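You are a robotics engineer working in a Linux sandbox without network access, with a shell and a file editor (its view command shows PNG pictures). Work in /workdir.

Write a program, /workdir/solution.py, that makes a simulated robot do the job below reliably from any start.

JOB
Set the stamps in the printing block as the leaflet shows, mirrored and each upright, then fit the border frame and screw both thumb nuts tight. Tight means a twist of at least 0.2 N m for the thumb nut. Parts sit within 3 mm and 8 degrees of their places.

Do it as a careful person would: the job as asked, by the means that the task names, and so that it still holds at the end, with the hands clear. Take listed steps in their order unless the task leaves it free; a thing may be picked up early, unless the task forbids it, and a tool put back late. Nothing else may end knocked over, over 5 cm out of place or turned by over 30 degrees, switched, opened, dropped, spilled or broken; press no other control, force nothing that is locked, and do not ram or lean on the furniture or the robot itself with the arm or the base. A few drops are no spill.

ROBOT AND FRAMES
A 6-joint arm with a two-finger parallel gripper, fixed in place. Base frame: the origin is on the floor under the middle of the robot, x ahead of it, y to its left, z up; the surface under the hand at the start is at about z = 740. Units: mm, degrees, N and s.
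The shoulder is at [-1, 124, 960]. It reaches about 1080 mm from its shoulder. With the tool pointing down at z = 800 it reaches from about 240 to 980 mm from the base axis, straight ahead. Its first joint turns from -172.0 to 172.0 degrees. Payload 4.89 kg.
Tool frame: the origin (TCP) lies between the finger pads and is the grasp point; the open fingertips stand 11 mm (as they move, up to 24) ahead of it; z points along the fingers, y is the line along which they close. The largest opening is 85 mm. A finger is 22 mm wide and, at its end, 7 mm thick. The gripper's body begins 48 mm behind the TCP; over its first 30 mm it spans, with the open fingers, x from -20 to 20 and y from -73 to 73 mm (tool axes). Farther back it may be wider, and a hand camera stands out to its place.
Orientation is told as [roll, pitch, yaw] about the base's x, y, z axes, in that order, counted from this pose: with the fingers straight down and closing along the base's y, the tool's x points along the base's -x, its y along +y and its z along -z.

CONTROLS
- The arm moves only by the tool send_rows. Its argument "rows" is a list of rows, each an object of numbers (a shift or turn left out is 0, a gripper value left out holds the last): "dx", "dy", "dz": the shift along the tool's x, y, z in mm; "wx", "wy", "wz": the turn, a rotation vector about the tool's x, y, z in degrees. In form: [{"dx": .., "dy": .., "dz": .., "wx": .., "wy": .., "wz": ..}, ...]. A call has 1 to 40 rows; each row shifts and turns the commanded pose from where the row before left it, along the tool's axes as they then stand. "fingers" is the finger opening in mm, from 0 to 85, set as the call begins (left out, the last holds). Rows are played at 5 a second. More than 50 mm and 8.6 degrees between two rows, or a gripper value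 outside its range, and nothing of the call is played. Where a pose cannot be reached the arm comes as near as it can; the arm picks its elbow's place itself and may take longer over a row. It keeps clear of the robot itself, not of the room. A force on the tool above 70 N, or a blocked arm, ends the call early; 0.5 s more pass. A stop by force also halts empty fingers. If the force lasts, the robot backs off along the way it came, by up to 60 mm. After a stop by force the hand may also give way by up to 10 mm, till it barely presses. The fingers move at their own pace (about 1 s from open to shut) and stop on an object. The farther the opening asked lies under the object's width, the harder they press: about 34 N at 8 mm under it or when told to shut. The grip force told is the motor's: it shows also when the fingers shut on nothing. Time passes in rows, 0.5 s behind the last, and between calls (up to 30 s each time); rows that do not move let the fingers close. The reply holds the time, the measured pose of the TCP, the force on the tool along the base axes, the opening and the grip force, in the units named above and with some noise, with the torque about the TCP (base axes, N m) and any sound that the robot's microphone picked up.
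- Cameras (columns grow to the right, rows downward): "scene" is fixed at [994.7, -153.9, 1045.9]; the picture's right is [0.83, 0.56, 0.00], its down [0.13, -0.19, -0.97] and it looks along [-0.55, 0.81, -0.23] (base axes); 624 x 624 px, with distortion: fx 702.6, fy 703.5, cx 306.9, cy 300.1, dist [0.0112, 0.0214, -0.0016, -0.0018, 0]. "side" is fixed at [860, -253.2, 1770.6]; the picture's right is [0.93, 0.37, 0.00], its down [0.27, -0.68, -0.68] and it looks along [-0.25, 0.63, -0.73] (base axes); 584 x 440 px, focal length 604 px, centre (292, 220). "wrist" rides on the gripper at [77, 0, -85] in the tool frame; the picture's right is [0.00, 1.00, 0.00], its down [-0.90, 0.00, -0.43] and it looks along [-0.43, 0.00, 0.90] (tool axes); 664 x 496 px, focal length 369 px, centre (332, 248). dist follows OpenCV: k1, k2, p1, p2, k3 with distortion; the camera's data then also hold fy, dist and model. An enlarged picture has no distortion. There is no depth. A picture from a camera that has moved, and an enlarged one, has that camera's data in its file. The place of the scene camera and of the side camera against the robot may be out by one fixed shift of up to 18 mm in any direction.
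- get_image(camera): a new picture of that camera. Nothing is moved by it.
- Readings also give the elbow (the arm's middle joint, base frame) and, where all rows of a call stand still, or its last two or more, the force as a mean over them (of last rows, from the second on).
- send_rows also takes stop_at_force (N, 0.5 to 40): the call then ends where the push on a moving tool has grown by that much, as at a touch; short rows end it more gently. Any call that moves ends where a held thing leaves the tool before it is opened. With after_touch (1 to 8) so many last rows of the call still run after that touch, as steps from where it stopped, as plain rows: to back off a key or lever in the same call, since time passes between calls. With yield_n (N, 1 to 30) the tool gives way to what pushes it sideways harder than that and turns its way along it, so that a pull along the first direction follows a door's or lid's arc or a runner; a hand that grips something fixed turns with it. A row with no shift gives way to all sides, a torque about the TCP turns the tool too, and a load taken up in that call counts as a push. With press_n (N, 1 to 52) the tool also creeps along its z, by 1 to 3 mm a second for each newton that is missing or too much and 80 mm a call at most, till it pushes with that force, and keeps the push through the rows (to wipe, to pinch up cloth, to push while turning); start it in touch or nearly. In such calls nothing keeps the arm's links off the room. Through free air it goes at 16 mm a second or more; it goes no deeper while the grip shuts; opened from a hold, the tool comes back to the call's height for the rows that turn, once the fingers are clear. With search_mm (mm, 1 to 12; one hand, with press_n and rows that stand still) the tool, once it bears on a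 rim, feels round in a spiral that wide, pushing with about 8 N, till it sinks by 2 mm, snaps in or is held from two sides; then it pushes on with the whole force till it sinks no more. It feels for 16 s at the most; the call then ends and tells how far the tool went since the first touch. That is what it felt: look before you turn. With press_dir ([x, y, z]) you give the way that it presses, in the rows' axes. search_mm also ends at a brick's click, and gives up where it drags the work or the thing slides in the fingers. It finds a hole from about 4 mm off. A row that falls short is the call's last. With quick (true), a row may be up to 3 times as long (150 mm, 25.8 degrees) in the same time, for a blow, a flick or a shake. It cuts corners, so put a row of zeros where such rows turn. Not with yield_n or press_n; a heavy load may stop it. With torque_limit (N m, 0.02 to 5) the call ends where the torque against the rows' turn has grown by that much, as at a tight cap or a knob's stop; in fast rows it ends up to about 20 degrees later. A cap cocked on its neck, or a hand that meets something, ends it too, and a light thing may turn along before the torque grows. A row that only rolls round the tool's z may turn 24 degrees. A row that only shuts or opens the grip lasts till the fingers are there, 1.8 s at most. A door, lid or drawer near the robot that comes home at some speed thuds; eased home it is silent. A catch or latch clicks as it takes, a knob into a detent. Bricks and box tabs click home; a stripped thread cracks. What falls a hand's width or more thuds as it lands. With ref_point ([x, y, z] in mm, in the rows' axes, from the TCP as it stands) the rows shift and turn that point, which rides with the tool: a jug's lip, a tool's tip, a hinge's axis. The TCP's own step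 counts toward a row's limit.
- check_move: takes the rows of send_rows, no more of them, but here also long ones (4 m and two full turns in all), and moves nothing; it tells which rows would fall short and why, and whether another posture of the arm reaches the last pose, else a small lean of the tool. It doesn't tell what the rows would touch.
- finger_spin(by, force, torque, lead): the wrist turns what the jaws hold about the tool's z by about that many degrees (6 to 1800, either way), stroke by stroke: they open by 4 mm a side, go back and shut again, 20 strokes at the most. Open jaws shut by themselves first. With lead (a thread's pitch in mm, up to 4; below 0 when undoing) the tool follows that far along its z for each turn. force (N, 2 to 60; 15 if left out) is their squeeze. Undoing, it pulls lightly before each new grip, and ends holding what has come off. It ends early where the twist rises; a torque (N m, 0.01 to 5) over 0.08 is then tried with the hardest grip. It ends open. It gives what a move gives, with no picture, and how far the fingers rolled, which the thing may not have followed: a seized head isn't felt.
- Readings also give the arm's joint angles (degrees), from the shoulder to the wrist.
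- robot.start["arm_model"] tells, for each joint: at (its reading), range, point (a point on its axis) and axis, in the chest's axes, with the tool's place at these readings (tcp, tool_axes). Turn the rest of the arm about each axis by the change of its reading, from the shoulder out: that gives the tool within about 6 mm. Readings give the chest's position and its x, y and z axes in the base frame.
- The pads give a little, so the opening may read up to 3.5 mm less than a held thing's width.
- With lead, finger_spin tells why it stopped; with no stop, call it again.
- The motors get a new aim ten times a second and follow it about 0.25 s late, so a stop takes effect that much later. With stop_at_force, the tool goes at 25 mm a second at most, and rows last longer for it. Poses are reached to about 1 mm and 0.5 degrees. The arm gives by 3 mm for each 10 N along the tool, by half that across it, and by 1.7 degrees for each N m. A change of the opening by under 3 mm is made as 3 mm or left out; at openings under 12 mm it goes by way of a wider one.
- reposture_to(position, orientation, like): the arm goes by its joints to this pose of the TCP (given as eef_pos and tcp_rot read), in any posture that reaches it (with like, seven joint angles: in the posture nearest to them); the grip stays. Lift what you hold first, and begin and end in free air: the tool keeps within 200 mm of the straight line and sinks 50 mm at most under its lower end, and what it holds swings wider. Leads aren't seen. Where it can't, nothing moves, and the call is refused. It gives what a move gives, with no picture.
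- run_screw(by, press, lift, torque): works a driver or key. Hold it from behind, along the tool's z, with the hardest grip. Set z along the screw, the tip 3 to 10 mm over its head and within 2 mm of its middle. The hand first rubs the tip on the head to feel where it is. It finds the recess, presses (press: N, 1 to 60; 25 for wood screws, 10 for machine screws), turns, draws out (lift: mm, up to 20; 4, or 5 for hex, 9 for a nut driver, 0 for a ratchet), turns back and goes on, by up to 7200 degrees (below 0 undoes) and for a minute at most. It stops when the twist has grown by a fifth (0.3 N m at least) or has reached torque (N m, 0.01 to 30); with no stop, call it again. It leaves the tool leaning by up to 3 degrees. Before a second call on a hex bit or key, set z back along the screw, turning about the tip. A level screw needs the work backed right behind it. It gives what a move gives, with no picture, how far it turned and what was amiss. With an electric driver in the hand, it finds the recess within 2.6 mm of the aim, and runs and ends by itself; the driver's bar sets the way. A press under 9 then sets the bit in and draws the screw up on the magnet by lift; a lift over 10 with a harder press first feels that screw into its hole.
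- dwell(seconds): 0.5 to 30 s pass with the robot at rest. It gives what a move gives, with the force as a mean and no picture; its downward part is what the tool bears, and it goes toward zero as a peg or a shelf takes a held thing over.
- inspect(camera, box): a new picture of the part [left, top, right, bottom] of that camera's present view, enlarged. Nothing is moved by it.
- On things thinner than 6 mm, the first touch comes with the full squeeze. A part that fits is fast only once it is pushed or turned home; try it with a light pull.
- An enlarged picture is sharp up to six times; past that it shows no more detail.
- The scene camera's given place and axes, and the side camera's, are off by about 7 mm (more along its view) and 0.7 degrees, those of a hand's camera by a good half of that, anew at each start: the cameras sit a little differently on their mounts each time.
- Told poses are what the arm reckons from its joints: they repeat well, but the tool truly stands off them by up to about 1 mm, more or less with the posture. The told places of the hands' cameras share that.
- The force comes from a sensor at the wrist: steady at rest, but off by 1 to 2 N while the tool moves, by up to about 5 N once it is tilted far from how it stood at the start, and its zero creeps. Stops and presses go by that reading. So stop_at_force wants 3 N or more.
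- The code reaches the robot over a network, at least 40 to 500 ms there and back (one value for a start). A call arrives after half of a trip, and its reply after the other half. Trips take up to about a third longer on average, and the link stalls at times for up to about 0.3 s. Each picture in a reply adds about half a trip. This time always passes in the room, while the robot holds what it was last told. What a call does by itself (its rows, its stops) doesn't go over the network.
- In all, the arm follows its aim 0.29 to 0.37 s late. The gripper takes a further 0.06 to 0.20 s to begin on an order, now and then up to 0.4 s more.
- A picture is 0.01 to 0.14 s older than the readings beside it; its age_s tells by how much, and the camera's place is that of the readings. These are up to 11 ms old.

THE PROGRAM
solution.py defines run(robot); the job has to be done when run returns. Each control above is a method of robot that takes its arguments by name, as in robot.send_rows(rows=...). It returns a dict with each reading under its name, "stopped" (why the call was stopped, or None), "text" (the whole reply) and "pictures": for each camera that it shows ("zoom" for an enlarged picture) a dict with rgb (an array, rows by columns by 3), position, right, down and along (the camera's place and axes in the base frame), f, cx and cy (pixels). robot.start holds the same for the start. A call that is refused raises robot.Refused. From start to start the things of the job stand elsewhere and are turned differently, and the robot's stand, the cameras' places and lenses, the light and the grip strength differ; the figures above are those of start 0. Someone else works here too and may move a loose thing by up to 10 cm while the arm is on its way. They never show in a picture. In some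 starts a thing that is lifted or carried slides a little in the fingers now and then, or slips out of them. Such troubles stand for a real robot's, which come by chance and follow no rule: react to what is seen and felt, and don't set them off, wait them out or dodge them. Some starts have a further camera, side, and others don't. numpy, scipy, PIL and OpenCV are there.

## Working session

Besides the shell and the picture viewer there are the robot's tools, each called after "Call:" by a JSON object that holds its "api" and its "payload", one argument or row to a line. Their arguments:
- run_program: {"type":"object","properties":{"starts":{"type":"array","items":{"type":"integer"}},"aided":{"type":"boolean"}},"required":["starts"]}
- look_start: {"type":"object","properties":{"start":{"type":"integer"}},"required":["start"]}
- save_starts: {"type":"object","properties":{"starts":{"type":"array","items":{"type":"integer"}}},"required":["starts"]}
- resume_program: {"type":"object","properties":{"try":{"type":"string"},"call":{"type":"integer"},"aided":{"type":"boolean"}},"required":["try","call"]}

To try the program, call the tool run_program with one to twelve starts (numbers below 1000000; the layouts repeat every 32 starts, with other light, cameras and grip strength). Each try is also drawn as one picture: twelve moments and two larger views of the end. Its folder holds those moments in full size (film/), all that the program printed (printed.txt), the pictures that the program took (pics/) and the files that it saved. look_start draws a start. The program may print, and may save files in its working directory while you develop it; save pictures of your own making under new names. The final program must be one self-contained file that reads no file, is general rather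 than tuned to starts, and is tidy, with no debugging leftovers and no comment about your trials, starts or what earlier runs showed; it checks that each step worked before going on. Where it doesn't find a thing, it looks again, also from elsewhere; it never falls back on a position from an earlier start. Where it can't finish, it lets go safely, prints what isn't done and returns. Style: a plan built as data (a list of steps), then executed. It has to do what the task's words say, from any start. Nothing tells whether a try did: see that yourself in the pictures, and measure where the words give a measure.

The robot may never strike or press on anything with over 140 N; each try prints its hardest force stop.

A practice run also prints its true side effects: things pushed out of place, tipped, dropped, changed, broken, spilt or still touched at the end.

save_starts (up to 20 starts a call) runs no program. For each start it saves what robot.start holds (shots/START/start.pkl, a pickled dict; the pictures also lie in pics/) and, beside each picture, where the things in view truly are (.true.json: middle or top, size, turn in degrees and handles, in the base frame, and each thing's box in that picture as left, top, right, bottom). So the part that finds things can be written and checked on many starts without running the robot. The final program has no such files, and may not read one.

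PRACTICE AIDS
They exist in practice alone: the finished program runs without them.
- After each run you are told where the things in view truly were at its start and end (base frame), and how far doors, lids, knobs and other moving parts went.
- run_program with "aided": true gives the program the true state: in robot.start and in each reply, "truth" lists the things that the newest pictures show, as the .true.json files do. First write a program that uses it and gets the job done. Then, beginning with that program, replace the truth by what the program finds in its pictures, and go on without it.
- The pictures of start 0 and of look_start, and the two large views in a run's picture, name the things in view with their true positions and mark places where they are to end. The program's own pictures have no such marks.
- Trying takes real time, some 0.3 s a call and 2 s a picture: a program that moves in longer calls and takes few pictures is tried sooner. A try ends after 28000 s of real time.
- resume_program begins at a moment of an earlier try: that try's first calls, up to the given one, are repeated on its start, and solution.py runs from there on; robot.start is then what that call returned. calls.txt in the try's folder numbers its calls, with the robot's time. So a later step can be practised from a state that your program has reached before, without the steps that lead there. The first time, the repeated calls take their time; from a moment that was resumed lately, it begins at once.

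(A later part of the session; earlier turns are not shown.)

```bash
cd /workdir; cat src/p5_bench.py src/p6_grasp.py
```

```text
# ---------------------------------------------------------------- what is known about the work

POSSIBLE, LIKELY, SURE, CERTAIN = 0.5, 0.62, 0.68, 0.8  # how well a part's shape fits its pictures


def is_among(point, things, distance):
    return any(np.linalg.norm((thing.at - point)[:2]) < distance for thing in things)


def is_at(part, pose):
    """Whether the part has this pose, within the tolerance of the job and some to spare."""
    distance, angle = apart(part.pose, pose)
    return distance < 2.5 and (angle_between(part.axis, pose[:3, 2]) if part.kind == "nut" else angle) < 7


class Bench:
    """Looks at the work and keeps track of where everything is."""

    def __init__(self, arm):
        self.arm, self.room, self.grey = arm, None, None
        self.block = self.frame = None
        self.parts = []  # stamps and nuts
        self.overview, self.scans = [], 0

    @property
    def things(self):
        return [thing for thing in (self.block, self.frame, *self.parts) if thing]

    @property
    def fitted(self):
        return [thing for thing in self.things if thing.step]

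    def others(self, thing):
        return [other for other in self.things if other is not thing]

    def forget(self, thing):
        self.parts = [part for part in self.parts if part is not thing]
        self.frame = None if thing is self.frame else self.frame

    def remember(self, thing):
        if thing.kind == "frame":
            self.frame = thing
        else:
            self.parts.append(thing)
        self.room.furnish(self.things)

    def sweep(self, rings, bearings):
        """Pictures from high up, all round the robot's front."""
        views = []
        for k, (radius, lean) in enumerate(rings):
            for way in bearings[::1 - 2 * (k % 2)]:
                at = self.arm.linkage.base * [1, 1, 0] + radius * level(way) + UP * (TABLE_HEIGHT + 300)
                goal = rigid(at, spin(UP * way) @ spin(EY * -lean) @ POINTING_DOWN)
                while abs(turn := wrap(way - bearing(self.arm.aim[:3, 3] - self.arm.linkage.base))) > 40:
                    base = rigid(self.arm.linkage.base)
                    self.arm.travel(base @ rigid(rotation=spin(UP * math.copysign(30, turn))) @ inverse(base) @ self.arm.aim)
                self.arm.travel(goal, fingers=85)
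                views.append(self.arm.view())
        return views

    def get_bearings(self):
        """Finds the block and the board under it."""
        views = []
        for rings, bearings in ((((430, 0), (480, 25)), (85, 60, 35, 10)), (((420, 10),), (-70, -40, -10, 20, 50, 80, 110))):
            views += self.sweep(rings, bearings)
            pose, share = find_block(views, (350, 250), 800)
            if share > 0.25:
                self.block = Thing("block", BLOCK, pose)
                self.grey = np.median([view.sample(placed(pose, at_height(rectangle(95, 45), 0))[None])[0]
                                       for view in facing_views(views, self.block.at, 2)], (0, 1))
                board, share = find_board(views, Grid(self.block.at, 700, 4.0), self.grey, self.things)
                if share > 0.2:
                    self.arm.room = self.room = Room(board)
                    self.room.cloth = self.cloth_in(views)
                    self.room.furnish(self.things)
                    self.overview = views
                    return
        raise Trouble("the block and the board aren't to be seen")

    def cloth_in(self, views):
        grid = Grid(self.room.board[:3, 3], 680, 2.0)
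        return find_cloth(views, grid, self.grey, self.room.table + 2).repeat(2, 0).repeat(2, 1)

    def calibrate(self):
        """Finds how the camera sits on the hand, from views of the block from many sides."""
        out, views = bearing(self.block.at - self.arm.linkage.base), []
        for turn, side, aside, height in ((0, 180, 100, 310), (0, 180, 190, 190), (60, 240, 80, 215), (115, 280, 150, 200),
                                          (-60, 120, 80, 215), (-115, 80, 150, 200)):
            self.arm.face(self.block.at, aside * level(out + side) + UP * height, out + turn)
            views += [self.arm.view(), self.arm.close_up(self.block.at, 75)]
        pose, share = find_block(views, self.block.at, 260, calibrate=True)
        if share < 0.6:
            raise Trouble("the block doesn't fit its pictures")
        self.block.pose = pose
        board, _ = find_board(self.overview + views[::2], Grid(self.block.at, 700, 4.0), self.grey, self.things)
        self.arm.room = self.room = Room(board)
        self.room.cloth = self.cloth_in(self.overview)
        self.room.furnish(self.things)

    def scan(self, attempt):
        """Detailed pictures of the whole board and the table round it, from other places at each attempt."""
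        views, board, (width, height) = [], self.room.board, self.arm.picture_size
        across, along = ((0, 0), (45, 60), (-45, -60))[attempt % 3]
        for k, x in enumerate(np.linspace(340, -340, 5) + along):
            for y in np.array((-170, -20, 130))[::1 - 2 * (k % 2)] + across:
                try:
                    self.arm.face(placed(board, (x, y, 0)), board[:3, :3] @ (0, -80, 320), bearing(board[:, 1]))
                except NoWay:
                    continue
                views += [self.arm.view((left, 0, left + width * 2 / 3, height * 2 / 3)) for left in (0, width / 3)]
        return views

    def loose(self, kind=None):
        return [part for part in self.parts if kind in (None, part.kind) and not part.step]

    def missing(self):
        """The kinds of parts of which some aren't accounted for."""
        counts = {"stamp": len("".join(LEAFLET)), "nut": 2}
        return [kind for kind in counts if sum(part.kind == kind for part in self.parts) < counts[kind]]

    def over_block(self, points, margin=0.0):
        local = placed(inverse(self.block.pose), points)
        return (abs(local[..., :2]) < np.array(BLOCK_SIZE[:2]) / 2 + margin).all(-1)

    def floors(self, point):
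        """The heights that a part near this point may rest at."""
        around = point + at_height(circle(20, corners=8), 0)
        heights, on_block = set(self.room.floor(around)), self.over_block(around)
        if on_block.any():
            x, y, _ = placed(inverse(self.block.pose), point)
            levels = [0, -POCKET_DEPTH] + [STAMP_TOP - STAMP_FOOT - POCKET_DEPTH] * bool(self.fitted)
            if math.hypot(abs(x) - STUD_X, y) < 25:
                levels = [0, TAB_THICK, (TAB_THICK + STUD_HEIGHT) / 2, STUD_HEIGHT - 1]
            heights = (set() if on_block.all() else heights) | {placed(self.block.pose, (x, y, z))[2] for z in levels}
        return sorted(heights)

    def identify(self, kinds, views, point, reach, askew, others):
        """The stamp or nut that fits best near the point, if any does, and how well."""
        best = None, 0.0
        for kind in kinds:
            for part in search_part(kind, views, point, reach, self.floors(point), others, askew):
                share = settle_fit(part, views, others)
                clear = all(np.linalg.norm(part.at - other.at) > 16 for other in others if other in self.parts)
                if share > best[1] and clear and has_its_colour(part, views, self.grey):
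                    best = part, share
        return best

    def close_views(self, point, offsets, half):
        views = []
        for offset in offsets:
            try:
                self.arm.face(point, offset)
            except NoWay:
                continue
            views.append(self.arm.close_up(point, half))
        if not views:
            raise Trouble("the camera can't get a view there")
        return views

    def study(self, part):
        """Looks closely at a stamp or nut from several sides. Tells whether it is really there."""
        out, others = bearing(part.at - self.arm.linkage.base), self.others(part)
        sides = [100 * level(out + 110), 20 * level(out + 180), 100 * level(out + 250)]
        if abs(part.axis[2]) < 0.7:
            sides = [130 * level(bearing(part.axis)), sides[1], -130 * level(bearing(part.axis))]
        views = self.close_views(part.at, [side + 165 * UP for side in sides], 32)
        best = replace(part)
        best_share = settle_fit(best, views, others)
        for askew in (False, True):
            if best_share < CERTAIN:
                found, share = self.identify([part.kind], views, part.at, 14, askew, others)
                best, best_share = (found, share) if share > best_share else (best, best_share)
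        note("study", part.kind, part.letter, "->", best.letter, best_share, best.at, angle_between(best.axis, UP), np.linalg.norm(best.at - part.at))  #DEV
        part.pose, part.shape, part.letter = best.pose, best.shape, best.letter
        return best_share > LIKELY

    def pick_out_parts(self, views):
        """Goes through the places that look busy, ever more thoroughly, till all parts are found."""
        board = Thing("board", BOARD, self.room.board)
        grid, ruled_out = Grid(board.at, 540, 1.0), []
        within = self.room.is_open(grid.points(0), 170)
        cloth = self.room.cloth[self.room.grid.cells(grid.points(0))]
        bare = within & ~ndimage.binary_dilation(cloth, iterations=4)
        rim = within & ~ndimage.binary_erosion(cloth, iterations=25)
        for allowed, whole, count, askew in ((bare, True, 26, False), (bare, True, 12, False), (bare, True, 4, True),
                                             (rim, False, 50, False), (rim, True, 8, True)):
            known = self.things + [board] if whole else self.parts + [board]
            for spot in busy_spots(views, grid, allowed, known, self.room.table + 17)[:count] if self.missing() else ():
                near = facing_views(views, spot, 5, 16)
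                if not self.missing() or len(near) < 2 or is_among(spot, self.parts, 17):
                    continue
                part, share = self.identify(self.missing(), near, spot, 18, askew, self.things)
                if share > POSSIBLE: note("spot", part.kind, part.letter, share, part.at, angle_between(part.axis, UP))  #DEV
                if share > POSSIBLE and not is_among(part.at, ruled_out, 8):
                    (self.parts if share > SURE or self.study(part) else ruled_out).append(part)

    def refit_block(self, views, held=None):
        """Follows a small move of the block, by its own edges and by what is fitted to it. Tells whether it was seen."""
        members = [self.block, *self.fitted]
        shape = assembly([(thing.shape, inverse(self.block.pose) @ thing.pose) for thing in members])
        others = [thing for thing in (*self.things, held) if thing and thing not in members]
        pose, share = refine(shape, self.block.pose, views, (5, 3, 2, 1.2, 0.8), (3, 3, 1, 0.6, 0.6, 2), others)
        note("block", share, tw(inverse(self.block.pose) @ pose))  #DEV
        if share > 0.45:
            self.move_block(pose)
        return share > 0.45

    def move_block(self, pose):
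        move = pose @ inverse(self.block.pose)
        for thing in (self.block, *self.fitted):
            thing.pose = move @ thing.pose

    def sits_right(self, part, views):
        """Whether a fitted part shows at its seat."""
        seat = self.block.pose @ part.seat
        freedom = (2, 2, 2 if len(facing_views(views, seat[:3, 3], 3)) == 3 else 0.3, 1, 1, 4)
        pose, share = refine(part.shape, seat, views, (3, 2, 1.5, 1), freedom, self.others(part), seat[:3, :3])
        note("sits", part.kind, part.letter, share, tw(inverse(seat) @ pose))  #DEV
        part.pose = pose
        return share > 0.45 and is_at(part, seat)

    def views_of_block(self):
        """A wide view of the block, and enlarged ones of its ends and its middle."""
        views, axes = [], self.block.pose[:3, :3]
        for x, y in ((-55, 40), (55, 40), (0, -80)):
            views += self.close_views(placed(self.block.pose, (x, 0, 0)), [axes @ (-x, y, 210)], 95)
        return [self.arm.view(), *views]

    def check_fitted(self):
        """Forgets the fitted parts that aren't at their seats. Tells whether all of them are."""
        views = self.views_of_block()
        if not self.refit_block(views):
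            raise Trouble("the block is no longer where it was")
        astray = [part for part in self.fitted if not self.sits_right(part, views[1:])]
        for part in astray:
            self.forget(part)
        return not astray

    def locate_frame(self, views):
        grid = Grid(self.room.board[:3, 3], 480, 2.0)
        allowed, self.frame = self.room.is_open(grid.points(0), 110), None
        for z in (self.room.board[2, 3], self.block.at[2], self.block.at[2] + STUD_HEIGHT):
            pose, share = find_frame(views, grid, allowed, z)
            note("frame", share, tw(pose))  #DEV
            if share > 0.45:
                self.frame = Thing("frame", FRAME, pose)
                return

    def study_frame(self):
        """Looks closely at the loose frame. Tells whether it is really there."""
        out, frame = bearing(self.frame.at - self.arm.linkage.base), self.frame
        offsets = [aside * level(out + side) + 200 * UP for side, aside in ((110, 120), (180, 40), (250, 120))]
        views = self.close_views(frame.at, offsets, 110)
        frame.pose, share = refine(FRAME, frame.pose, views, (6, 4, 3, 2, 1.2), (6, 6, 3, 3, 3, 4), self.others(frame))
        note("study frame", share, tw(frame.pose))  #DEV
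        return share > 0.45

    def is_still_there(self, part, views):
        near, trial = facing_views(views, part.at, 5, 16), replace(part)
        share = settle_fit(trial, near, self.others(part)) if near else 0.0
        return (share > POSSIBLE and trial.letter in (part.letter, None)) or self.study(part)

    def take_stock(self):
        """Looks over the whole board, keeps what is still where it was, and searches for the rest."""
        for _ in range(2):
            views = self.scan(self.scans)
            self.scans += 1
            self.room.cloth = self.cloth_in(self.overview + views)
            if not self.refit_block(facing_views(views, self.block.at, 6)):
                pose, share = find_block(views, self.block.at, 330)
                if share < 0.25:
                    raise Trouble("the block isn't to be seen")
                self.move_block(pose)
            if self.fitted:
                self.check_fitted()
            if self.frame not in self.fitted:
                self.locate_frame(views)
            self.room.furnish(self.things)
            for part in self.loose():
                if not self.is_still_there(part, views):
                    self.forget(part)
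            self.pick_out_parts(views)
            self.room.furnish(self.things)
            if self.frame and not self.missing():
                return

# ---------------------------------------------------------------- choosing grasps

HOVER = 50.0  # the hand looks from this far above a grasp, and sinks from there
GRIP_WIDTH = {"stamp": STAMP_SIDE, "nut": 2 * NUT_KNURL, "frame": WALL_THICK}
GRIP_PATCH = {"stamp": (0.0, 7.0, 9.0), "nut": (NUT_TOP / 2, 2.5, 3.5)}  # height, half width, half height


@dataclass
class Grasp:
    tool: np.ndarray  # in the part's frame
    opening: float
    cost: float


def tool_at(part, tips, closing, ahead):
    """The tool's pose with the middle of the fingertips at a point, all in the part's frame."""
    axes = np.array([np.cross(closing, ahead), closing, ahead]).T
    return rigid(tips - ahead * fingertip(GRIP_WIDTH[part.kind]), axes)


def seatings(part, seat):
    """The poses in which the part is equally right at its seat."""
    step = SYMMETRY.get(part.letter or part.kind, 360)
    return [seat @ rigid(rotation=spin(UP * angle)) for angle in range(0, 360, step)]


def closing_lines(part):
    """The roughly level directions, in the part's frame, along which the fingers can close on it."""
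    up = part.pose[2, :3]
    first, step = (bearing(up) + 90, 30) if part.kind == "nut" else (0, 90)
    lines = [level(first + angle) for angle in range(0, 360, step)]
    least = min(abs(line @ up) for line in lines)
    return [line for line in lines if abs(line @ up) < least + 0.35]


def straight_grasps(part):
    """The grasps along the part's axis, by which it can be fitted."""
    opening = GRIP_WIDTH[part.kind] + 10
    if part.kind == "frame":  # on a long wall, so that the camera is over a short one
        return [Grasp(tool_at(part, np.array([-x * closing[1], y, 5.0]), closing, -UP), opening, x / 3)
                for x in (14, 30, 50) for y in (-WALL_Y, WALL_Y) for closing in (EY, -EY)]
    return [Grasp(tool_at(part, UP * (part.kind == "nut"), closing, -UP), opening, 0.0) for closing in closing_lines(part)]


def slanted_grasps(part, turns=range(-180, 180, 10), depths=(4, 2, 0, -2, -4), asides=(0, -4, 4, -8, 8)):
    """Grasps on a stamp or nut, turned from the straight ones about the line of closing."""
    (height, half_width, half_height), up = GRIP_PATCH[part.kind], part.pose[2, :3]
    patch = np.array(list(itertools.product(np.linspace(-1, 1, 7), repeat=2))) * (half_width, half_height)
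    for closing, turn in itertools.product(closing_lines(part), turns):
        ahead = spin(closing * turn) @ -UP
        across, tilt = np.cross(closing, ahead), angle_between(ahead, -up)
        points = patch @ [np.cross(closing, UP), UP]
        for depth, aside in itertools.product(depths, asides) if tilt < 58 else ():
            cover = np.mean((points @ ahead < depth) & (abs(points @ across - aside) < 11))
            tool = tool_at(part, UP * height + depth * ahead + aside * across, closing, ahead)
            cost = 20 * (1 - cover) + tilt / 10 + abs(aside) / 4 + 30 * abs(closing @ up)
            for gap, dearer in ((10, 0), (6, 5)) if cover > 0.28 else ():
                yield Grasp(tool, GRIP_WIDTH[part.kind] + gap + 2 * (part.kind == "nut"), cost + dearer)


class Planner:
    """Works out how to take a part, and where to set it down if it has to be turned or freed first."""

    def __init__(self, arm):
        self.arm = arm
        self.failures = []  # tool poses at which a grasp went wrong

    def crowding(self, tool, opening):
        """What it costs to have the hand at this pose: nothing where there is room to spare."""
        linkage, room = self.arm.linkage, self.arm.room
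        if not (linkage.reaches(tool, 4) and linkage.reaches(shifted(tool, UP * HOVER), 4)):
            return np.inf
        if room.depth(np.vstack([placed(tool, BODY_POINTS), linkage.points(tool)]), 10) > -4:
            return np.inf
        fingers = placed(tool, np.vstack([finger_points(round(opening)), finger_points(2)]))
        repeats = sum(distance < 12 and angle < 18 for distance, angle in (apart(tool, other) for other in self.failures))
        return (8 * max(0.0, room.depth(fingers, 0) + 2.5) + 2 * np.clip(room.depth(fingers, 2) + 1, 0, 6)
                + np.clip(room.depth(fingers, 4) + 1, 0, 6) + 25 * repeats)

    def seat_cost(self, part, tool, block):
        """What it costs to fit the part with the tool at this pose in the block's frame."""
        cost = self.crowding(block @ tool, GRIP_WIDTH[part.kind] + 4)
        if part.kind == "nut":  # leave the last joint room for the first turn
            return cost + abs(self.arm.linkage.roll(block @ tool) + 150) / 5
        if part.kind == "stamp":  # the fingers close across the row, the camera is over its empty end
            return np.inf if abs(tool[1, 1]) < 0.9 else cost + 5 * (tool[0, 0] < 0)
        return cost

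    def fitting(self, part, seat, block):
        """A grasp by which the part can be fitted as it lies, and its pose on the block; or None."""
        seats, choices = seatings(part, seat), []
        for grasp in straight_grasps(part) if part.axis[2] > 0.85 else ():
            cost = grasp.cost + self.crowding(part.pose @ grasp.tool, grasp.opening)
            if cost < (80 if part.kind == "frame" else 15):
                choices += [(cost + self.seat_cost(part, pose @ grasp.tool, block), grasp, pose) for pose in seats]
        cost, *choice = min(choices, key=lambda choice: choice[0], default=[np.inf])
        return choice if np.isfinite(cost) else None

    def next_cost(self, part):
        """What it would cost to take the part on from where it is to be set down."""
        if part.axis[2] > 0.7:
            grasps = [grasp for grasp in straight_grasps(part) if part.kind == "nut" or abs(grasp.tool[1, 1]) > 0.9]
            grasps = grasps[:3] if part.kind == "nut" else grasps
            return max(self.crowding(part.pose @ grasp.tool, grasp.opening) for grasp in grasps)
        grasps = slanted_grasps(part, (-40, 40), (-2,), (0,))
        return min((self.crowding(part.pose @ grasp.tool, grasp.opening) for grasp in grasps), default=np.inf)

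    def resting_place(self, part, grasp, down, spots, limit):
        """The cheapest pose under a limit to set the part down in, with this side of it down."""
        rest = swing(down, -UP) if down[2] < 0.9 else spin(EX * 180)
        lift, best = (part.shape.corners @ down).max(), (limit, None)
        for points, clearance in ((finger_points(round(grasp.opening)), 2), (BODY_POINTS, 4)):
            if (placed(grasp.tool, points) @ down).max() > lift - clearance:
                return best
        before = self.arm.linkage.roll(part.pose @ grasp.tool)
        for spot_cost, spot in spots:
            for yaw in range(0, 360, 30) if spot_cost < best[0] - 2 else ():
                pose = rigid(spot + UP * lift, spin(UP * yaw) @ rest)
                cost = spot_cost + abs(self.arm.linkage.roll(pose @ grasp.tool) - before) / 60
                if cost < best[0]:
                    cost += self.crowding(pose @ grasp.tool, GRIP_WIDTH[part.kind] + 8)
                if cost < best[0]:
                    cost += min(30, self.next_cost(replace(part, pose=pose)))
                if cost < best[0]:
                    best = cost, pose
        return best

    def shifting(self, part):
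        """A grasp and a pose in a free place, as near to upright as one move can bring the part."""
        spots = self.arm.room.free_spots(self.arm.linkage.base, part.at)
        spots, options = [(cost - spots[0][0], spot) for cost, spot in spots], []
        for grasp in slanted_grasps(part):
            side = np.cross(grasp.tool[:3, 1], UP)
            for down, dearer in ((-UP, 0), (side, 45), (-side, 45), (UP, 100)):
                tilt = angle_between(grasp.tool[:3, 2], down)
                options += [(grasp.cost + dearer + tilt / 10, grasp, down)] if tilt < 58 else []
        best = 250.0, None, None
        for cost, grasp, down in sorted(options, key=lambda option: option[0]):
            if cost > best[0] - 2:
                break
            cost += self.crowding(part.pose @ grasp.tool, grasp.opening)
            if cost < best[0] - 2:
                more, pose = self.resting_place(part, grasp, down, spots, best[0] - cost)
                best = best if pose is None else (cost + more, grasp, pose)
        if best[1] is None:
            raise Trouble(f"there is no room to take the {part.kind}")
        note("shift", part.kind, part.letter, best[0], "tilt", angle_between((part.pose @ best[1].tool)[:3, 2], -UP), angle_between((best[2] @ best[1].tool)[:3, 2], -UP), "to", best[2][:3, 3], angle_between(best[2][:3, 2], UP), "open", best[1].opening)  #DEV
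        return best[1:]
```

```bash
cd /workdir; cat src/p7_work.py; cat dev/build.py dev/ed.py dev/sm.py dev/rl.py dev/resume.py
```

```text
# ---------------------------------------------------------------- handling the parts

class Worker:
    """Does the steps of the plan; each of them checks its result and raises Trouble if it isn't right."""

    def __init__(self, robot):
        self.arm = Arm(robot)
        self.bench, self.planner = Bench(self.arm), Planner(self.arm)
        self.held = self.hold = None  # the part in the hand, and its pose in the tool frame
        self.origin = None  # where the tool took it
        self.finished = set()

    def is_done(self, step):
        return step in self.finished if step.seat is None else any(thing.step is step for thing in self.bench.things)

    # ---- taking and letting go

    def pick(self, part, grasp):
        arm, bench, width = self.arm, self.bench, GRIP_WIDTH[part.kind]
        goal = part.pose @ grasp.tool
        way = HOVER * unit(UP - goal[:3, 1] * goal[2, 1])
        arm.travel(shifted(goal, way), fingers=grasp.opening)
        view = arm.close_up(part.at, part.shape.radius + 10)
        pose, share = refine(part.shape, part.pose, [view], (3, 2, 1.5, 1), (2, 2, 0.2, 0.2, 0.2, 3), bench.others(part))
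        note("hover", part.kind, part.letter, share, pose[:3, 3] - part.at, apart(pose, part.pose)[1])  #DEV
        self.planner.failures.append(goal)
        if share < 0.45:
            raise Trouble(f"the {part.kind} is no longer where it was")
        goal = arm.as_read(pose @ grasp.tool, view)
        arm.settle(shifted(goal, way))
        if arm.feel(-way, step=2.5):
            note("blocked", arm.pose[:3, 3] - goal[:3, 3], arm.reading["force"])  #DEV
            if np.linalg.norm(arm.pose[:3, 3] - goal[:3, 3]) > 3:
                arm.back_off(way)
                raise Trouble(f"the fingers met something on their way to the {part.kind}")
            arm.back_off(way / HOVER * 3)
        else:
            arm.settle(goal)
        self.origin, self.hold = arm.pose, inverse(arm.pose) @ goal @ inverse(grasp.tool)
        arm.grip(0)
        note("grip", arm.opening, arm.reading["grip_force"], arm.reading["force"], tw(inverse(goal) @ arm.pose))  #DEV
        if abs(arm.opening - width) > 2.5:
            self.release(grasp.opening, way)
            raise Trouble(f"the fingers didn't close properly on the {part.kind}")
        self.planner.failures.pop()
        self.held, arm.load = part, placed(self.hold, surface_points(part.shape, 5))
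        bench.forget(part)
        arm.back_off(way * 0.7)
        self.check_grip()

    def still_holds(self):
        return self.held is not None and self.arm.opening > GRIP_WIDTH[self.held.kind] - 3.5

    def check_grip(self):
        if not self.still_holds():
            raise Trouble(f"the {self.held.kind} slipped out of the fingers")

    def look_at_hold(self):
        """Measures how the part lies in the fingers, and returns the view."""
        self.check_grip()
        arm, part = self.arm, self.held
        view = arm.close_up(placed(arm.pose, self.hold[:3, 3]), part.shape.radius + 8)
        axes, expected = view.tool[:3, :3], view.tool @ self.hold
        pose, share = refine(part.shape, expected, [view], (3, 2, 1.5, 1, 1), (3, 0.5, 1, 1, 5, 1), axes=axes)
        if share < 0.6:
            guesses = [twisted(expected, np.array([x, 0, z, 0, pitch, 0]), axes)
                       for x in (-4, 0, 4) for z in (-3, 0, 4, 8) for pitch in (-14, 0, 14)]
            fits = [refine(part.shape, guess, [view], (4, 3, 2, 1.5, 1, 1), (4, 0.5, 4, 1, 10, 1), axes=axes) for guess in guesses]
            pose, share = max([(pose, share + 0.05), *fits], key=lambda fit: fit[1])
        note("hold", part.kind, part.letter, share, axes.T @ (pose - expected)[:3, 3], axes.T @ spin_of(pose[:3, :3] @ expected[:3, :3].T), arm.opening)  #DEV
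        if share < 0.4:
            raise Trouble(f"the {part.kind} doesn't lie in the fingers as it should")
        part.pose, self.hold = pose, inverse(view.tool) @ pose
        return view

    def release(self, opening, way):
        self.arm.grip(opening)
        self.held, self.arm.load = None, np.zeros((0, 3))
        self.arm.back_off(way)

    def lower(self, goal):
        """Brings the tool down on a pose till what it holds touches. Returns by how much it fell short."""
        self.arm.travel(shifted(goal, UP * 35))
        if not self.arm.feel(UP * -29, step=2.5):
            self.arm.feel(UP * -11)
        self.check_grip()
        note("lowered", self.arm.pose[:3, 3] - goal[:3, 3], self.arm.reading["force"], self.arm.reading["stopped"])  #DEV
        return self.arm.pose[2, 3] - goal[2, 3]

    def set_down(self, pose):
        arm, part = self.arm, self.held
        arm.travel(shifted(pose @ inverse(self.hold), UP * 35))
        self.look_at_hold()
        if self.lower(pose @ inverse(self.hold)) > 4:
            raise Trouble(f"something is in the way where the {part.kind} was to be set down")
        self.ease()
        self.release(GRIP_WIDTH[part.kind] + 8, UP * HOVER)
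        part.pose = pose
        self.bench.remember(part)

    def ease(self):
        """Takes the push off what the hand has set down."""
        self.arm.follow([shifted(self.arm.aim, UP * 0.8)])

    def recover(self):
        """Puts back whatever is still in the hand, and gets the hand clear."""
        arm, part = self.arm, self.held
        if self.still_holds():
            with contextlib.suppress(Trouble):
                arm.back_off(UP * 30)
                self.lower(self.origin)
        if part:
            self.release(GRIP_WIDTH[part.kind] + 8, UP * HOVER)
        elif arm.shortfall(arm.pose, arm.opening) > 0:
            arm.back_off(UP * HOVER)

    # ---- bringing a part to its place

    def candidate(self, step):
        """The part to deal with next: one that lies in the way on the block, or one that may suit the step."""
        bench = self.bench
        strays = [part for part in bench.loose() if bench.over_block(part.at, 5)]
        if step.kind == "frame":
            suitable = [bench.frame] if bench.frame else []
        else:
            suitable = [part for part in bench.loose(step.kind) if part.letter in (step.letter, None)]
        if not strays + suitable:
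            raise Trouble(f"no {step.kind} for this step is to be seen")
        return min(strays or suitable, key=lambda part: (part.letter != step.letter, -round(part.axis[2], 1)))

    def fetch(self, step):
        """Takes the step's part, after turning it upright if need be, unless it lies at its seat already.

        Returns the part and the pose that it is to have on the block.
        """
        bench = self.bench
        for _ in range(10):
            part = self.candidate(step)
            if not (bench.study_frame() if part.kind == "frame" else bench.study(part)):
                bench.forget(part)
                raise Trouble(f"the {part.kind} is no longer where it was")
            if part is not self.candidate(step):
                continue
            bench.room.furnish(bench.others(part))
            if (part.kind, part.letter) == (step.kind, step.letter):
                for seat, rise in itertools.product(seatings(part, step.seat), range(0, 10, 3) if part.kind == "nut" else [0]):
                    if is_at(part, bench.block.pose @ shifted(seat, UP * rise)):
                        bench.forget(part)
                        return part, seat
                if choice := self.planner.fitting(part, step.seat, bench.block.pose):
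                    self.pick(part, choice[0])
                    return part, choice[1]
            if part.kind == "frame":
                raise Trouble("there is no room to take the frame")
            grasp, pose = self.planner.shifting(part)
            self.pick(part, grasp)
            self.set_down(pose)
        raise Trouble(f"the {step.kind} can't be brought into a fit grasp")

    def tool_over(self, seat, gap):
        """The tool's pose with the held part so far above a pose on the block."""
        return self.bench.block.pose @ shifted(seat, UP * gap) @ inverse(self.hold)

    def line_up(self, seat, gap, aside=(0, 0, 0)):
        """Looks at the held part and the block together, and brings the part exactly over its seat."""
        view = self.look_at_hold()
        if not self.bench.refit_block([self.arm.view()], self.held):
            raise Trouble("the block is no longer where it was")
        goal = self.arm.as_read(self.tool_over(shifted(seat, aside), gap), view)
        note("line up", gap, tw(inverse(self.arm.pose) @ goal))  #DEV
        self.arm.settle(goal)
        note("  settled", tw(inverse(self.arm.pose) @ goal))  #DEV

    def insert(self, seat, clear, entry, slack):
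        """Lowers the held part into its seat.

        At a gap of clear it is above all on the block, at entry it begins to go in, and within slack it is in.
        """
        arm, block = self.arm, self.bench.block
        arm.travel(self.tool_over(seat, clear))
        self.line_up(seat, clear)
        for aside in ((0, 0, 0), (0, 0, 0), (0.9, 0, 0), (-0.9, 0, 0), (0, 0.9, 0), (0, -0.9, 0)):
            near = entry + 3
            if not arm.feel(block.axis * (near - clear), step=2.5):
                self.line_up(seat, near, aside)
                start = arm.pose[:3, 3]
                arm.feel(block.axis * -(near + 1), force=3.5)
                self.check_grip()
                gap = near + (arm.pose[:3, 3] - start) @ block.axis
                note("inserted", gap, arm.reading["force"], arm.reading["stopped"])  #DEV
                if gap < slack:
                    return
            else: note("met", arm.reading["force"], arm.pose[:3, 3] - self.tool_over(seat, 0)[:3, 3])  #DEV
            arm.back_off(block.axis * ((self.tool_over(seat, clear) - arm.pose)[:3, 3] @ block.axis))
            self.line_up(seat, clear)
        raise Trouble(f"the {self.held.kind} doesn't go into its place")

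    def confirm(self, part, step, seat, views):
        """Counts the part as fitted if the views, a wide one first, show it at its seat."""
        bench = self.bench
        part.pose, part.seat = bench.block.pose @ seat, seat
        if not (bench.refit_block(views, part) and bench.sits_right(part, views[1:])):
            raise Trouble(f"the {part.kind} doesn't sit in its place")
        part.step = step
        bench.remember(part)

    # ---- the steps

    def find_work(self, step):
        self.bench.get_bearings()
        self.bench.calibrate()
        self.bench.take_stock()

    def set_stamp(self, step):
        (stamp, seat), block = self.fetch(step), self.bench.block
        if self.held:
            self.insert(seat, clear=STAMP_TOP - STAMP_FOOT + 7, entry=POCKET_DEPTH, slack=3)
            self.release(STAMP_SIDE + 6, block.axis * 45)
        self.confirm(stamp, step, seat, [self.arm.view(), self.arm.close_up(placed(block.pose, seat[:3, 3]), 25)])

    def fit_frame(self, step):
        frame, seat = self.fetch(step)
        if self.held:
            self.insert(seat, clear=28, entry=STUD_HEIGHT, slack=3)
            self.release(WALL_THICK + 5, self.bench.block.axis * 45)
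        self.confirm(frame, step, seat, self.bench.views_of_block())

    def screw_nut(self, step):
        (nut, seat), arm, block = self.fetch(step), self.arm, self.bench.block
        point = placed(block.pose, seat[:3, 3])
        if self.held:
            self.start_thread(seat)
        else:
            arm.travel(arm.linkage.pose(point + block.axis * 70, -block.axis, 0), fingers=2 * NUT_KNURL + 12)
        self.tighten(seat)
        offsets = [spin(UP * turn) @ block.pose[:3, 0] * seat[0, 3] + 150 * UP for turn in (-80, 0, 80)]
        self.confirm(nut, step, seat, [arm.view(), *self.bench.close_views(point, offsets, 45)])

    def turn_nut(self, by, pitch):
        """Turns the held nut clockwise about its own axis, sinking by the pitch for each turn."""
        arm = self.arm
        axis = rigid(placed(arm.pose, self.hold[:3, 3]), self.bench.block.pose[:3, :3])
        angles = np.linspace(0, by, 2 + int(abs(by) / 8))[1:]
        arm.follow([axis @ rigid(UP * -pitch * angle / 360, spin(UP * -angle)) @ inverse(axis) @ arm.aim
                    for angle in angles], torque_limit=TIGHT)
        self.check_grip()

    def start_thread(self, seat):
        """Sets the nut on its stud and lets go of it only after a first turn, once it resists a light pull."""
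        arm, block, rest = self.arm, self.bench.block, STUD_HEIGHT - TAB_THICK
        for _ in range(3):
            self.insert(seat, clear=rest + 16, entry=rest, slack=rest + 1.5)
            turn = min(320, 160 - arm.linkage.roll(arm.pose))
            self.turn_nut(turn, THREAD_PITCH)
            note("started", turn, arm.reading["stopped"], arm.reading["force"], arm.opening)  #DEV
            if arm.feel(block.axis * 3.5, step=0.6, force=3):
                note("caught", arm.reading["force"])  #DEV
                arm.grip(2 * NUT_KNURL + 9)
                self.held, arm.load = None, np.zeros((0, 3))
                return
            note("not caught", arm.reading["force"])  #DEV
            self.turn_nut(-turn, THREAD_PITCH)
            arm.back_off(block.axis * 15)
        raise Trouble("the nut doesn't catch the thread")

    def tighten(self, seat):
        """Turns the nut on, with the fingertips just above the frame, till it holds the torque twice running."""
        arm, block, stops = self.arm, self.bench.block, 0
        for _ in range(8):
            view = arm.view()
            self.bench.refit_block([view])
            at = placed(block.pose, (*seat[:2, 3], FRAME_HEIGHT + 1.2 + fingertip(2 * NUT_KNURL)))
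            arm.settle(arm.as_read(rigid(at, swing(view.tool[:3, 2], -block.axis) @ view.tool[:3, :3]), view))
            arm.spin_fingers(by=900, force=20, torque=TIGHT, lead=0.2)
            note("spin", arm.reading["stopped"], arm.reading.get("fingers rolled"), arm.opening, arm.reading["moment"], arm.linkage.roll(arm.pose))  #DEV
            if abs(arm.opening - 2 * NUT_KNURL - 13) > 6:
                raise Trouble("the nut isn't between the fingers")
            stops = stops + 1 if "torque asked" in (arm.reading["stopped"] or "") else 0
            if stops == 2:
                return arm.back_off(block.axis * 45)
        raise Trouble("the nut doesn't get tight")

    def inspect(self, step):
        if not self.bench.check_fitted():
            raise Trouble("a part doesn't sit in its place")

    def withdraw(self):
        """Leaves the hand empty, open and high above the work."""
        self.recover()
        with contextlib.suppress(Trouble):
            self.arm.travel(shifted(self.arm.aim, UP * max(0.0, TABLE_HEIGHT + 250 - self.arm.aim[2, 3])), fingers=85)


# ---------------------------------------------------------------- the plan

@dataclass(eq=False)
class Step:
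    name: str
    action: callable
    kind: str = None
    letter: str = None
    seat: np.ndarray = None  # where its part is to end, in the block's frame


def make_plan():
    plan = [Step("find the block and the parts", Worker.find_work)]
    plan += [Step(f"set the stamp {letter} in row {row + 1}, pocket {column + 1}", Worker.set_stamp, "stamp", letter,
                  rigid((*pocket_centre(row, column), -POCKET_DEPTH - STAMP_FOOT)))
             for row, letters in enumerate(LEAFLET) for column, letter in enumerate(letters)]
    plan += [Step("check the stamps", Worker.inspect), Step("fit the border frame", Worker.fit_frame, "frame", seat=rigid())]
    plan += [Step(f"screw the {side} thumb nut tight", Worker.screw_nut, "nut", seat=rigid((x, 0, TAB_THICK - NUT_FOOT)))
             for side, x in (("left", -STUD_X), ("right", STUD_X))]
    return plan + [Step("check the finished block", Worker.inspect)]


TRIES_PER_STEP = 3


def run(robot):
    robot = _Counted(robot)  #DEV
    plan, worker, tries, troubled = make_plan(), Worker(robot), collections.Counter(), False
    _state["arm"] = worker.arm  #DEV
    if "_restore" in globals(): _restore(worker, plan)  #DEV
    while (step := next((step for step in plan if not worker.is_done(step)), None)) and tries[step] < TRIES_PER_STEP:
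        try:
            if troubled:
                worker.recover()
                if worker.is_done(plan[0]):
                    worker.bench.take_stock()
                troubled = False
                continue
            note("STEP", step.name); _save(worker, plan)  #DEV
            tries[step] += 1
            step.action(worker, step)
            worker.finished.add(step)
        except (Trouble, robot.Refused) as trouble:
            print(f"{step.name}: {trouble}")
            note("TROUBLE", trouble)  #DEV
            tries[step] += troubled
            troubled = True
    worker.withdraw()
    undone = [step.name for step in plan if not worker.is_done(step)]
    print("Not done: " + "; ".join(undone) if undone else "All steps are done.")
    note("END cpu", _time.process_time())  #DEV


class _Counted:  #DEV
    def __init__(s, r): s.r = r  #DEV
    def __getattr__(s, k):  #DEV
        v = getattr(s.r, k)  #DEV
        if k in ("start", "Refused"): return v  #DEV
        def f(**a): _state["calls"] += 1; return v(**a)  #DEV
        return f  #DEV
def _save(w, plan):  #DEV
    import pickle; b = w.bench  #DEV
    if b.room is None: return  #DEV
    T = [(t.kind, t.pose, t.letter, plan.index(t.step) if t.step else None, t.seat) for t in b.things]  #DEV
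    with open("states.pkl", "ab") as o: pickle.dump(dict(call=_state["calls"], things=T, lens=w.arm.lens.error, grey=b.grey, board=b.room.board, cloth=np.packbits(b.room.cloth[::2, ::2]), linkage=w.arm.linkage.__dict__, focal=w.arm.focal), o)  #DEV
import sys; sys.path.insert(0,'/workdir/dev')
from dv import source
s=source()
for f in sys.argv[1:]: s+='\n'+open(f'/workdir/dev/{f}').read()
open('/workdir/solution.py','w').write(s.rstrip()+'\n')
def sub(f,a,b,n=1):
    f='/workdir/src/'+[x for x in __import__('os').listdir('/workdir/src') if x.startswith(f)][0]
    s=open(f).read(); assert s.count(a)>=1,(f,a); open(f,'w').write(s.replace(a,b,n))
def between(f,a,b,new):
    f='/workdir/src/'+[x for x in __import__('os').listdir('/workdir/src') if x.startswith(f)][0]
    s=open(f).read(); i=s.index(a); j=s.index(b,i) if b else len(s); open(f,'w').write(s[:i]+new+s[j:])
# short summary of run logs
import sys,glob,re
import numpy as np
for d in sorted(glob.glob(f'/workdir/runs/{sys.argv[1]}*'),key=lambda x:int(x.split('start')[1])):
    try: L=[l.split() for l in open(d+'/log.txt')]
    except OSError: print(d,'no log'); continue
    g=lambda k:[l for l in L if len(l)>3 and l[2]==k]
    def mn(k,i):
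        v=[float(l[i]) for l in g(k) if re.fullmatch(r'-?[\d.]+',l[i])]; return min(v) if v else None
    ins=[float(l[3]) for l in g('inserted')]
    first=[l for l in L if l[2]=='STEP']
    print(d.split('/')[-1],L[-1][0],L[-1][1],'cpu',L[-1][-1][:4],'survey',first[1][0] if len(first)>1 else '-','| min hover',mn('hover',5),'hold',mn('hold',5),'block',mn('block',3),'sits',mn('sits',5),'| ins>3',[x for x in ins if x>3],'met',len(g('met')),'shifts',len(g('shift')),'notcaught',len(g('not')),'spin',[l[-6].split('.')[0] for l in g('spin')])
    for l in g('TROUBLE'): print('    ',' '.join(l[:2]+l[3:])[:110])
from resume import *
def picmap(run):
    d=f'/workdir/runs/{run}'; calls=[l.split() for l in open(d+'/calls.txt')]
    pc=[int(c[0]) for c in calls if len(c)>3 and c[3] in('get_image','inspect')]
    fs=sorted([f for f in glob.glob(d+'/pics/*.png') if not f.split('/')[-1].startswith('000_')],key=lambda f:int(f.split('/')[-1].split('_')[0]))
    n=min(len(pc),len(fs)); return dict(zip(pc[-n:],fs[-n:]))
class Run:
    def __init__(s,run):
        s.M=picmap(run); s.S=states(run); s.lens=Lens(); s.lens.error=s.S[-1]['lens']
    def view(s,c,opening=85): return View(rawpic(s.M[c]),s.lens,opening)
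    def things(s,c):
        k=[x for x in s.S if x['call']<=c][-1]
        return [Thing(t[0],{'block':BLOCK,'frame':FRAME,'nut':NUT}.get(t[0]) or STAMPS[t[2]],t[1],t[2],t[3],t[4] if len(t)>4 else None) for t in k['things']]
    def show(s,cs,cols=3,scale=.6): mont([rawpic(s.M[c])['rgb'] for c in cs],'/workdir/pics/v.png',cols,scale)
# usage: resume.py RUN CALL -> solution.py that goes on from the state saved at that call (or the last before)
from dv import *
import base64,zlib
def states(run):
    o=open(f'/workdir/runs/{run}/states.pkl','rb'); L=[]
    while True:
        try: L.append(pickle.load(o))
        except EOFError: return L
if __name__=='__main__':
    run,call=sys.argv[1],int(sys.argv[2]); k=[s for s in states(run) if s['call']<=call][-1]; print('state of call',k['call'])
    s0=start(int(run.split('start')[1])%32)
    k['start']={x:s0[x] for x in('arm_model','chest position')}
    extra='''
import pickle,zlib,base64
_K=pickle.loads(zlib.decompress(base64.b64decode(%r)))
_init=Arm.__init__
def _arm_init(s,robot):
    class R:
        start={**_K['start'],**{k:v for k,v in robot.start.items() if k not in _K['start']},'pictures':{'wrist':{'f':_K['focal'],'rgb':np.zeros((496,664,3))}}}
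    _init(s,R); s.robot=robot; s.linkage.__dict__.update(_K['linkage'])
Arm.__init__=_arm_init
def _restore(w,plan):
    b=w.bench; w.arm.lens.error=_K['lens']; b.grey=_K['grey']; w.arm.room=b.room=Room(_K['board']); b.scans=1
    b.room.cloth=np.unpackbits(_K['cloth'])[:680*680].reshape(680,680).repeat(2,0).repeat(2,1)>0
    b.cloth_in=lambda v:b.room.cloth
    for kind,pose,letter,i,*seat in _K['things']:
        t=Thing(kind,{'block':BLOCK,'frame':FRAME,'nut':NUT}.get(kind) or STAMPS[letter],pose,letter,plan[i] if i else None)
        if kind=='block': b.block=t; continue
        if i: t.seat=min(seatings(t,plan[i].seat),key=lambda s:apart(b.block.pose@s,pose)[1])
        if kind=='frame': b.frame=t
        else: b.parts.append(t)
    b.room.furnish(b.things); w.finished.add(plan[0])
    if b.frame and b.frame.step: w.finished.add(plan[15])
TRIES_PER_STEP=%d
'''%(base64.b64encode(zlib.compress(pickle.dumps(k))).decode(),int(sys.argv[3]) if len(sys.argv)>3 else 2)
    open('/workdir/solution.py','w').write(source()+extra)
```

```bash
cd /workdir; python3 dev/sm.py 016; grep -n "TROUBLE" -B14 runs/016_start13/log.txt | cut -c1-170 | tail -90
```

```text
016_start1 2573s #1032 cpu 139. survey 187s | min hover 0.82 hold 0.75 block 0.67 sits 0.82 | ins>3 [7.39, 8.7] met 0 shifts 6 notcaught 0 spin ['890', '900', '454', '447', '436', '330', '890', '900', '720', '369', '566']
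     704s #364 the hand stopped on its way (stopped in row 7: the held thing left the tool; the commanded pose is n
     1928s #884 the nut isn't between the fingers
016_start4 462s #250 cpu 83.8 survey 156s | min hover 0.97 hold 0.95 block 0.31 sits None | ins>3 [] met 0 shifts 0 notcaught 0 spin []
     214s #110 the hand stopped on its way (stopped in row 5: the held thing left the tool; the commanded pose is n
     321s #176 the block is no longer where it was
     440s #243 the block is no longer where it was
016_start9 2639s #1359 cpu 444. survey 154s | min hover 0.83 hold 0.74 block 0.6 sits 0.0 | ins>3 [7.3, 7.2] met 0 shifts 15 notcaught 0 spin ['890', '900', '102', '19', '890', '900', '267', '0']
     837s #506 something is in the way where the stamp was to be set down
     2070s #1050 a part doesn't sit in its place
     2180s #1118 the nut slipped out of the fingers
     2382s #1221 the nut slipped out of the fingers
     2633s #1356 the nut slipped out of the fingers
016_start13 1346s #952 cpu 81.3 survey 139s | min hover 0.88 hold 0.81 block 0.54 sits 0.21 | ins>3 [7.43, 6.92, 6.69, 3.52, 6.45, 7.3, 5.69, 6.29, 5.68, 6.49] met 2 shifts 5 notcaught 0 spin []
     253s #172 the hand stopped on its way (stopped in row 14: the held thing left the tool; the commanded pose is 
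     1213s #835 the stamp doesn't go into its place
     1277s #893 no stamp for this step is to be seen
     1343s #951 no stamp for this step is to be seen
016_start19 5s #4 cpu 0.42 survey 2s | min hover None hold None block None sits None | ins>3 [] met 0 shifts 0 notcaught 0 spin []
     2s #1 the hand stopped on its way (None)
     3s #2 the hand stopped on its way (None)
     4s #3 the hand stopped on its way (None)
016_start29 1722s #934 cpu 62.2 survey 146s | min hover 0.79 hold 0.77 block 0.71 sits 0.76 | ins>3 [7.1, 7.6] met 0 shifts 8 notcaught 0 spin ['890', '900', '61', '0', '890', '900', '86', '0']
34-177s #124   settled [-0.2  0.9  0.6 -0.   0.1 -0. ]
35-180s #125 inserted -1.01 [-0.1, 0.3, 1.0] None
36-184s #129 block 0.75 [-0.1 -0.4 -0.1 -0.1  0.2 -0.2]
37-184s #129 sits stamp E 0.98 [-0.5  0.2 -0.   0.   0.3  0.2]
38-184s #129 STEP set the stamp R in row 1, pocket 2
39-191s #135 study stamp R -> R 1.05 [665.5 323.6 760.2] 0.02 0.60
40-191s #135 shift stamp R 5.91 tilt 0.02 0.00 to [692.8 353.9 760. ] 0.00 open 28.00
41-194s #137 hover stamp R 0.96 [-0.2  0.3  0. ] 0.07
42-208s #145 grip 18.00 36.60 [-0.1, 0.5, 0.7] [ 0.2 -0.3 -0.3  0.   0.2 -0.1]
43-211s #148 hold stamp R 0.95 [-0.2 -0.2 -0.2] [-0.1 -0.1 -0.5] 18.00
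44-218s #151 lowered [ 0.3 -0.2  0.7] [-0.3, 0.7, 0.4] stopped in row 8: the force on the tool changed by as much as was asked; the commanded pose now lies on the row's l
45-229s #160 study stamp R -> R 1.06 [693.9 354.  760. ] 0.05 1.18
46-233s #162 hover stamp R 0.97 [-0.5  0.1  0. ] 0.06
47-247s #170 grip 18.00 36.70 [-0.4, 0.5, 0.8] [ 0.6 -0.3  0.7  0.2  0.1  0. ]
48:253s #172 TROUBLE the hand stopped on its way (stopped in row 14: the held thing left the tool; the commanded pose is now the measured one)
--
337-1194s #817 hold stamp N 0.86 [ 1.4 -0.  -0.7] [-0.   3.1 -0.1] 18.00
338-1194s #818 block 0.62 [ 0.1 -0.4 -0.3  0.  -0.3 -0.1]
339-1194s #818 line up 32.50 [-1.1  0.   0.1  0.1 -3.6 -0. ]
340-1198s #822   settled [-0.8  0.6  0.8 -0.1  0.2 -0. ]
341-1201s #823 met [-0.9, 0.3, 0.9] [-1.8 -1.2 17.3]
342-1202s #825 hold stamp N 0.87 [ 0.6  0.  -0.6] [-0.1  0.5 -0. ] 18.00
343-1202s #826 block 0.64 [-0.1  0.3  0.1 -0.  -0.   0. ]
344-1202s #826 line up 32.50 [-0.7  0.5  0.1  0.  -0.4  0. ]
345-1207s #830   settled [-0.2 -0.5  0.1 -0.1  0.1  0. ]
346-1210s #831 met [-1.3, 0.1, 1.6] [-0.9 -0.2 17.3]
347-1211s #833 hold stamp N 0.87 [ 0.8  0.  -0.8] [-0.   0.9 -0.1] 18.00
348-1211s #834 block 0.64 [ 0.1 -0.2  0.1 -0.  -0.   0. ]
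349-1211s #834 line up 32.50 [-0.6 -0.3  0.  -0.1 -0.8  0.1]
350-1213s #835   settled [ 0.4 -0.   0.1  0.2 -0.1  0.1]
351:1213s #835 TROUBLE the stamp doesn't go into its place
--
357-1277s #893 sits stamp A 0.75 [-1.   0.3 -0.2 -0.1  0.6  0.4]
358-1277s #893 sits stamp * 0.65 [-0.2  0.9 -0.4 -0.2  0.2 -0.6]
359-1277s #893 sits stamp U 0.75 [ 0.4  0.3  0.1 -0.2 -0.3  0.2]
360-1277s #893 sits stamp O 0.76 [-0.6  0.1 -0.1  0.1 -1.5 -1.9]
361-1277s #893 sits stamp Y 0.77 [-0.9 -0.   0.  -0.2 -0.6 -0.7]
362-1277s #893 sits stamp D 0.74 [ 0.1 -0.5 -0.6  0.2 -0.2 -0.1]
363-1277s #893 sits stamp E 0.77 [-0.4  0.  -0.5 -0.1  0.7 -0.2]
364-1277s #893 sits stamp T 0.72 [-1.  -0.  -0.3  0.1  0.4  0.2]
365-1277s #893 sits stamp I 0.69 [-0.8 -0.3 -0.2  0.   0.6 -0.2]
366-1277s #893 sits stamp V 0.21 [-1.5  0.7  0.1 -0.  -0.6 -1.2]
367-1277s #893 frame 0.72 [531.  631.4 748.5   0.1   0.1 135.3]
368-1277s #893 spot stamp N 0.78 [713.7 384.2 760.1] 0.04
369-1277s #893 spot stamp A 0.68 [428.  452.8 757.1] 90.03
370-1277s #893 STEP set the stamp V in row 2, pocket 5
371:1277s #893 TROUBLE no stamp for this step is to be seen
--
374-1333s #945 sits stamp E 0.79 [-0.2  0.1 -0.  -0.2  0.3  0.8]
375-1333s #945 sits stamp R 0.75 [-0.1  0.1 -0.   0.4  0.5  0.8]
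376-1333s #945 sits stamp A 0.76 [-0.8  0.4  0.2 -0.1  0.4 -0.2]
377-1333s #945 sits stamp * 0.65 [-0.1  0.8 -0.5 -0.3  0.2 -0.3]
378-1333s #945 sits stamp U 0.75 [ 0.4  0.2  0.3 -0.1 -0.4  0.2]
379-1333s #945 sits stamp O 0.73 [-0.6  0.   0.1  0.1 -1.1 -1.4]
380-1333s #945 sits stamp Y 0.77 [-0.9 -0.1  0.2 -0.3 -0.5 -0.4]
381-1333s #945 sits stamp D 0.76 [ 0.3 -0.5 -0.4  0.3 -0.1  0.1]
382-1333s #945 sits stamp E 0.79 [-0.3  0.1 -0.2  0.   0.7 -0.3]
383-1333s #945 sits stamp T 0.72 [-0.9 -0.  -0.1 -0.   0.3  0.5]
384-1333s #945 sits stamp I 0.71 [-0.8 -0.3  0.  -0.   0.5  0.5]
385-1333s #945 frame 0.71 [531.2 631.2 748.8   0.    0.1 135.2]
386-1343s #951 study nut None -> None 0.83 [180.9 712.4 757.5] 0.06 0.25
387-1343s #951 STEP set the stamp V in row 2, pocket 5
388:1343s #951 TROUBLE no stamp for this step is to be seen
```

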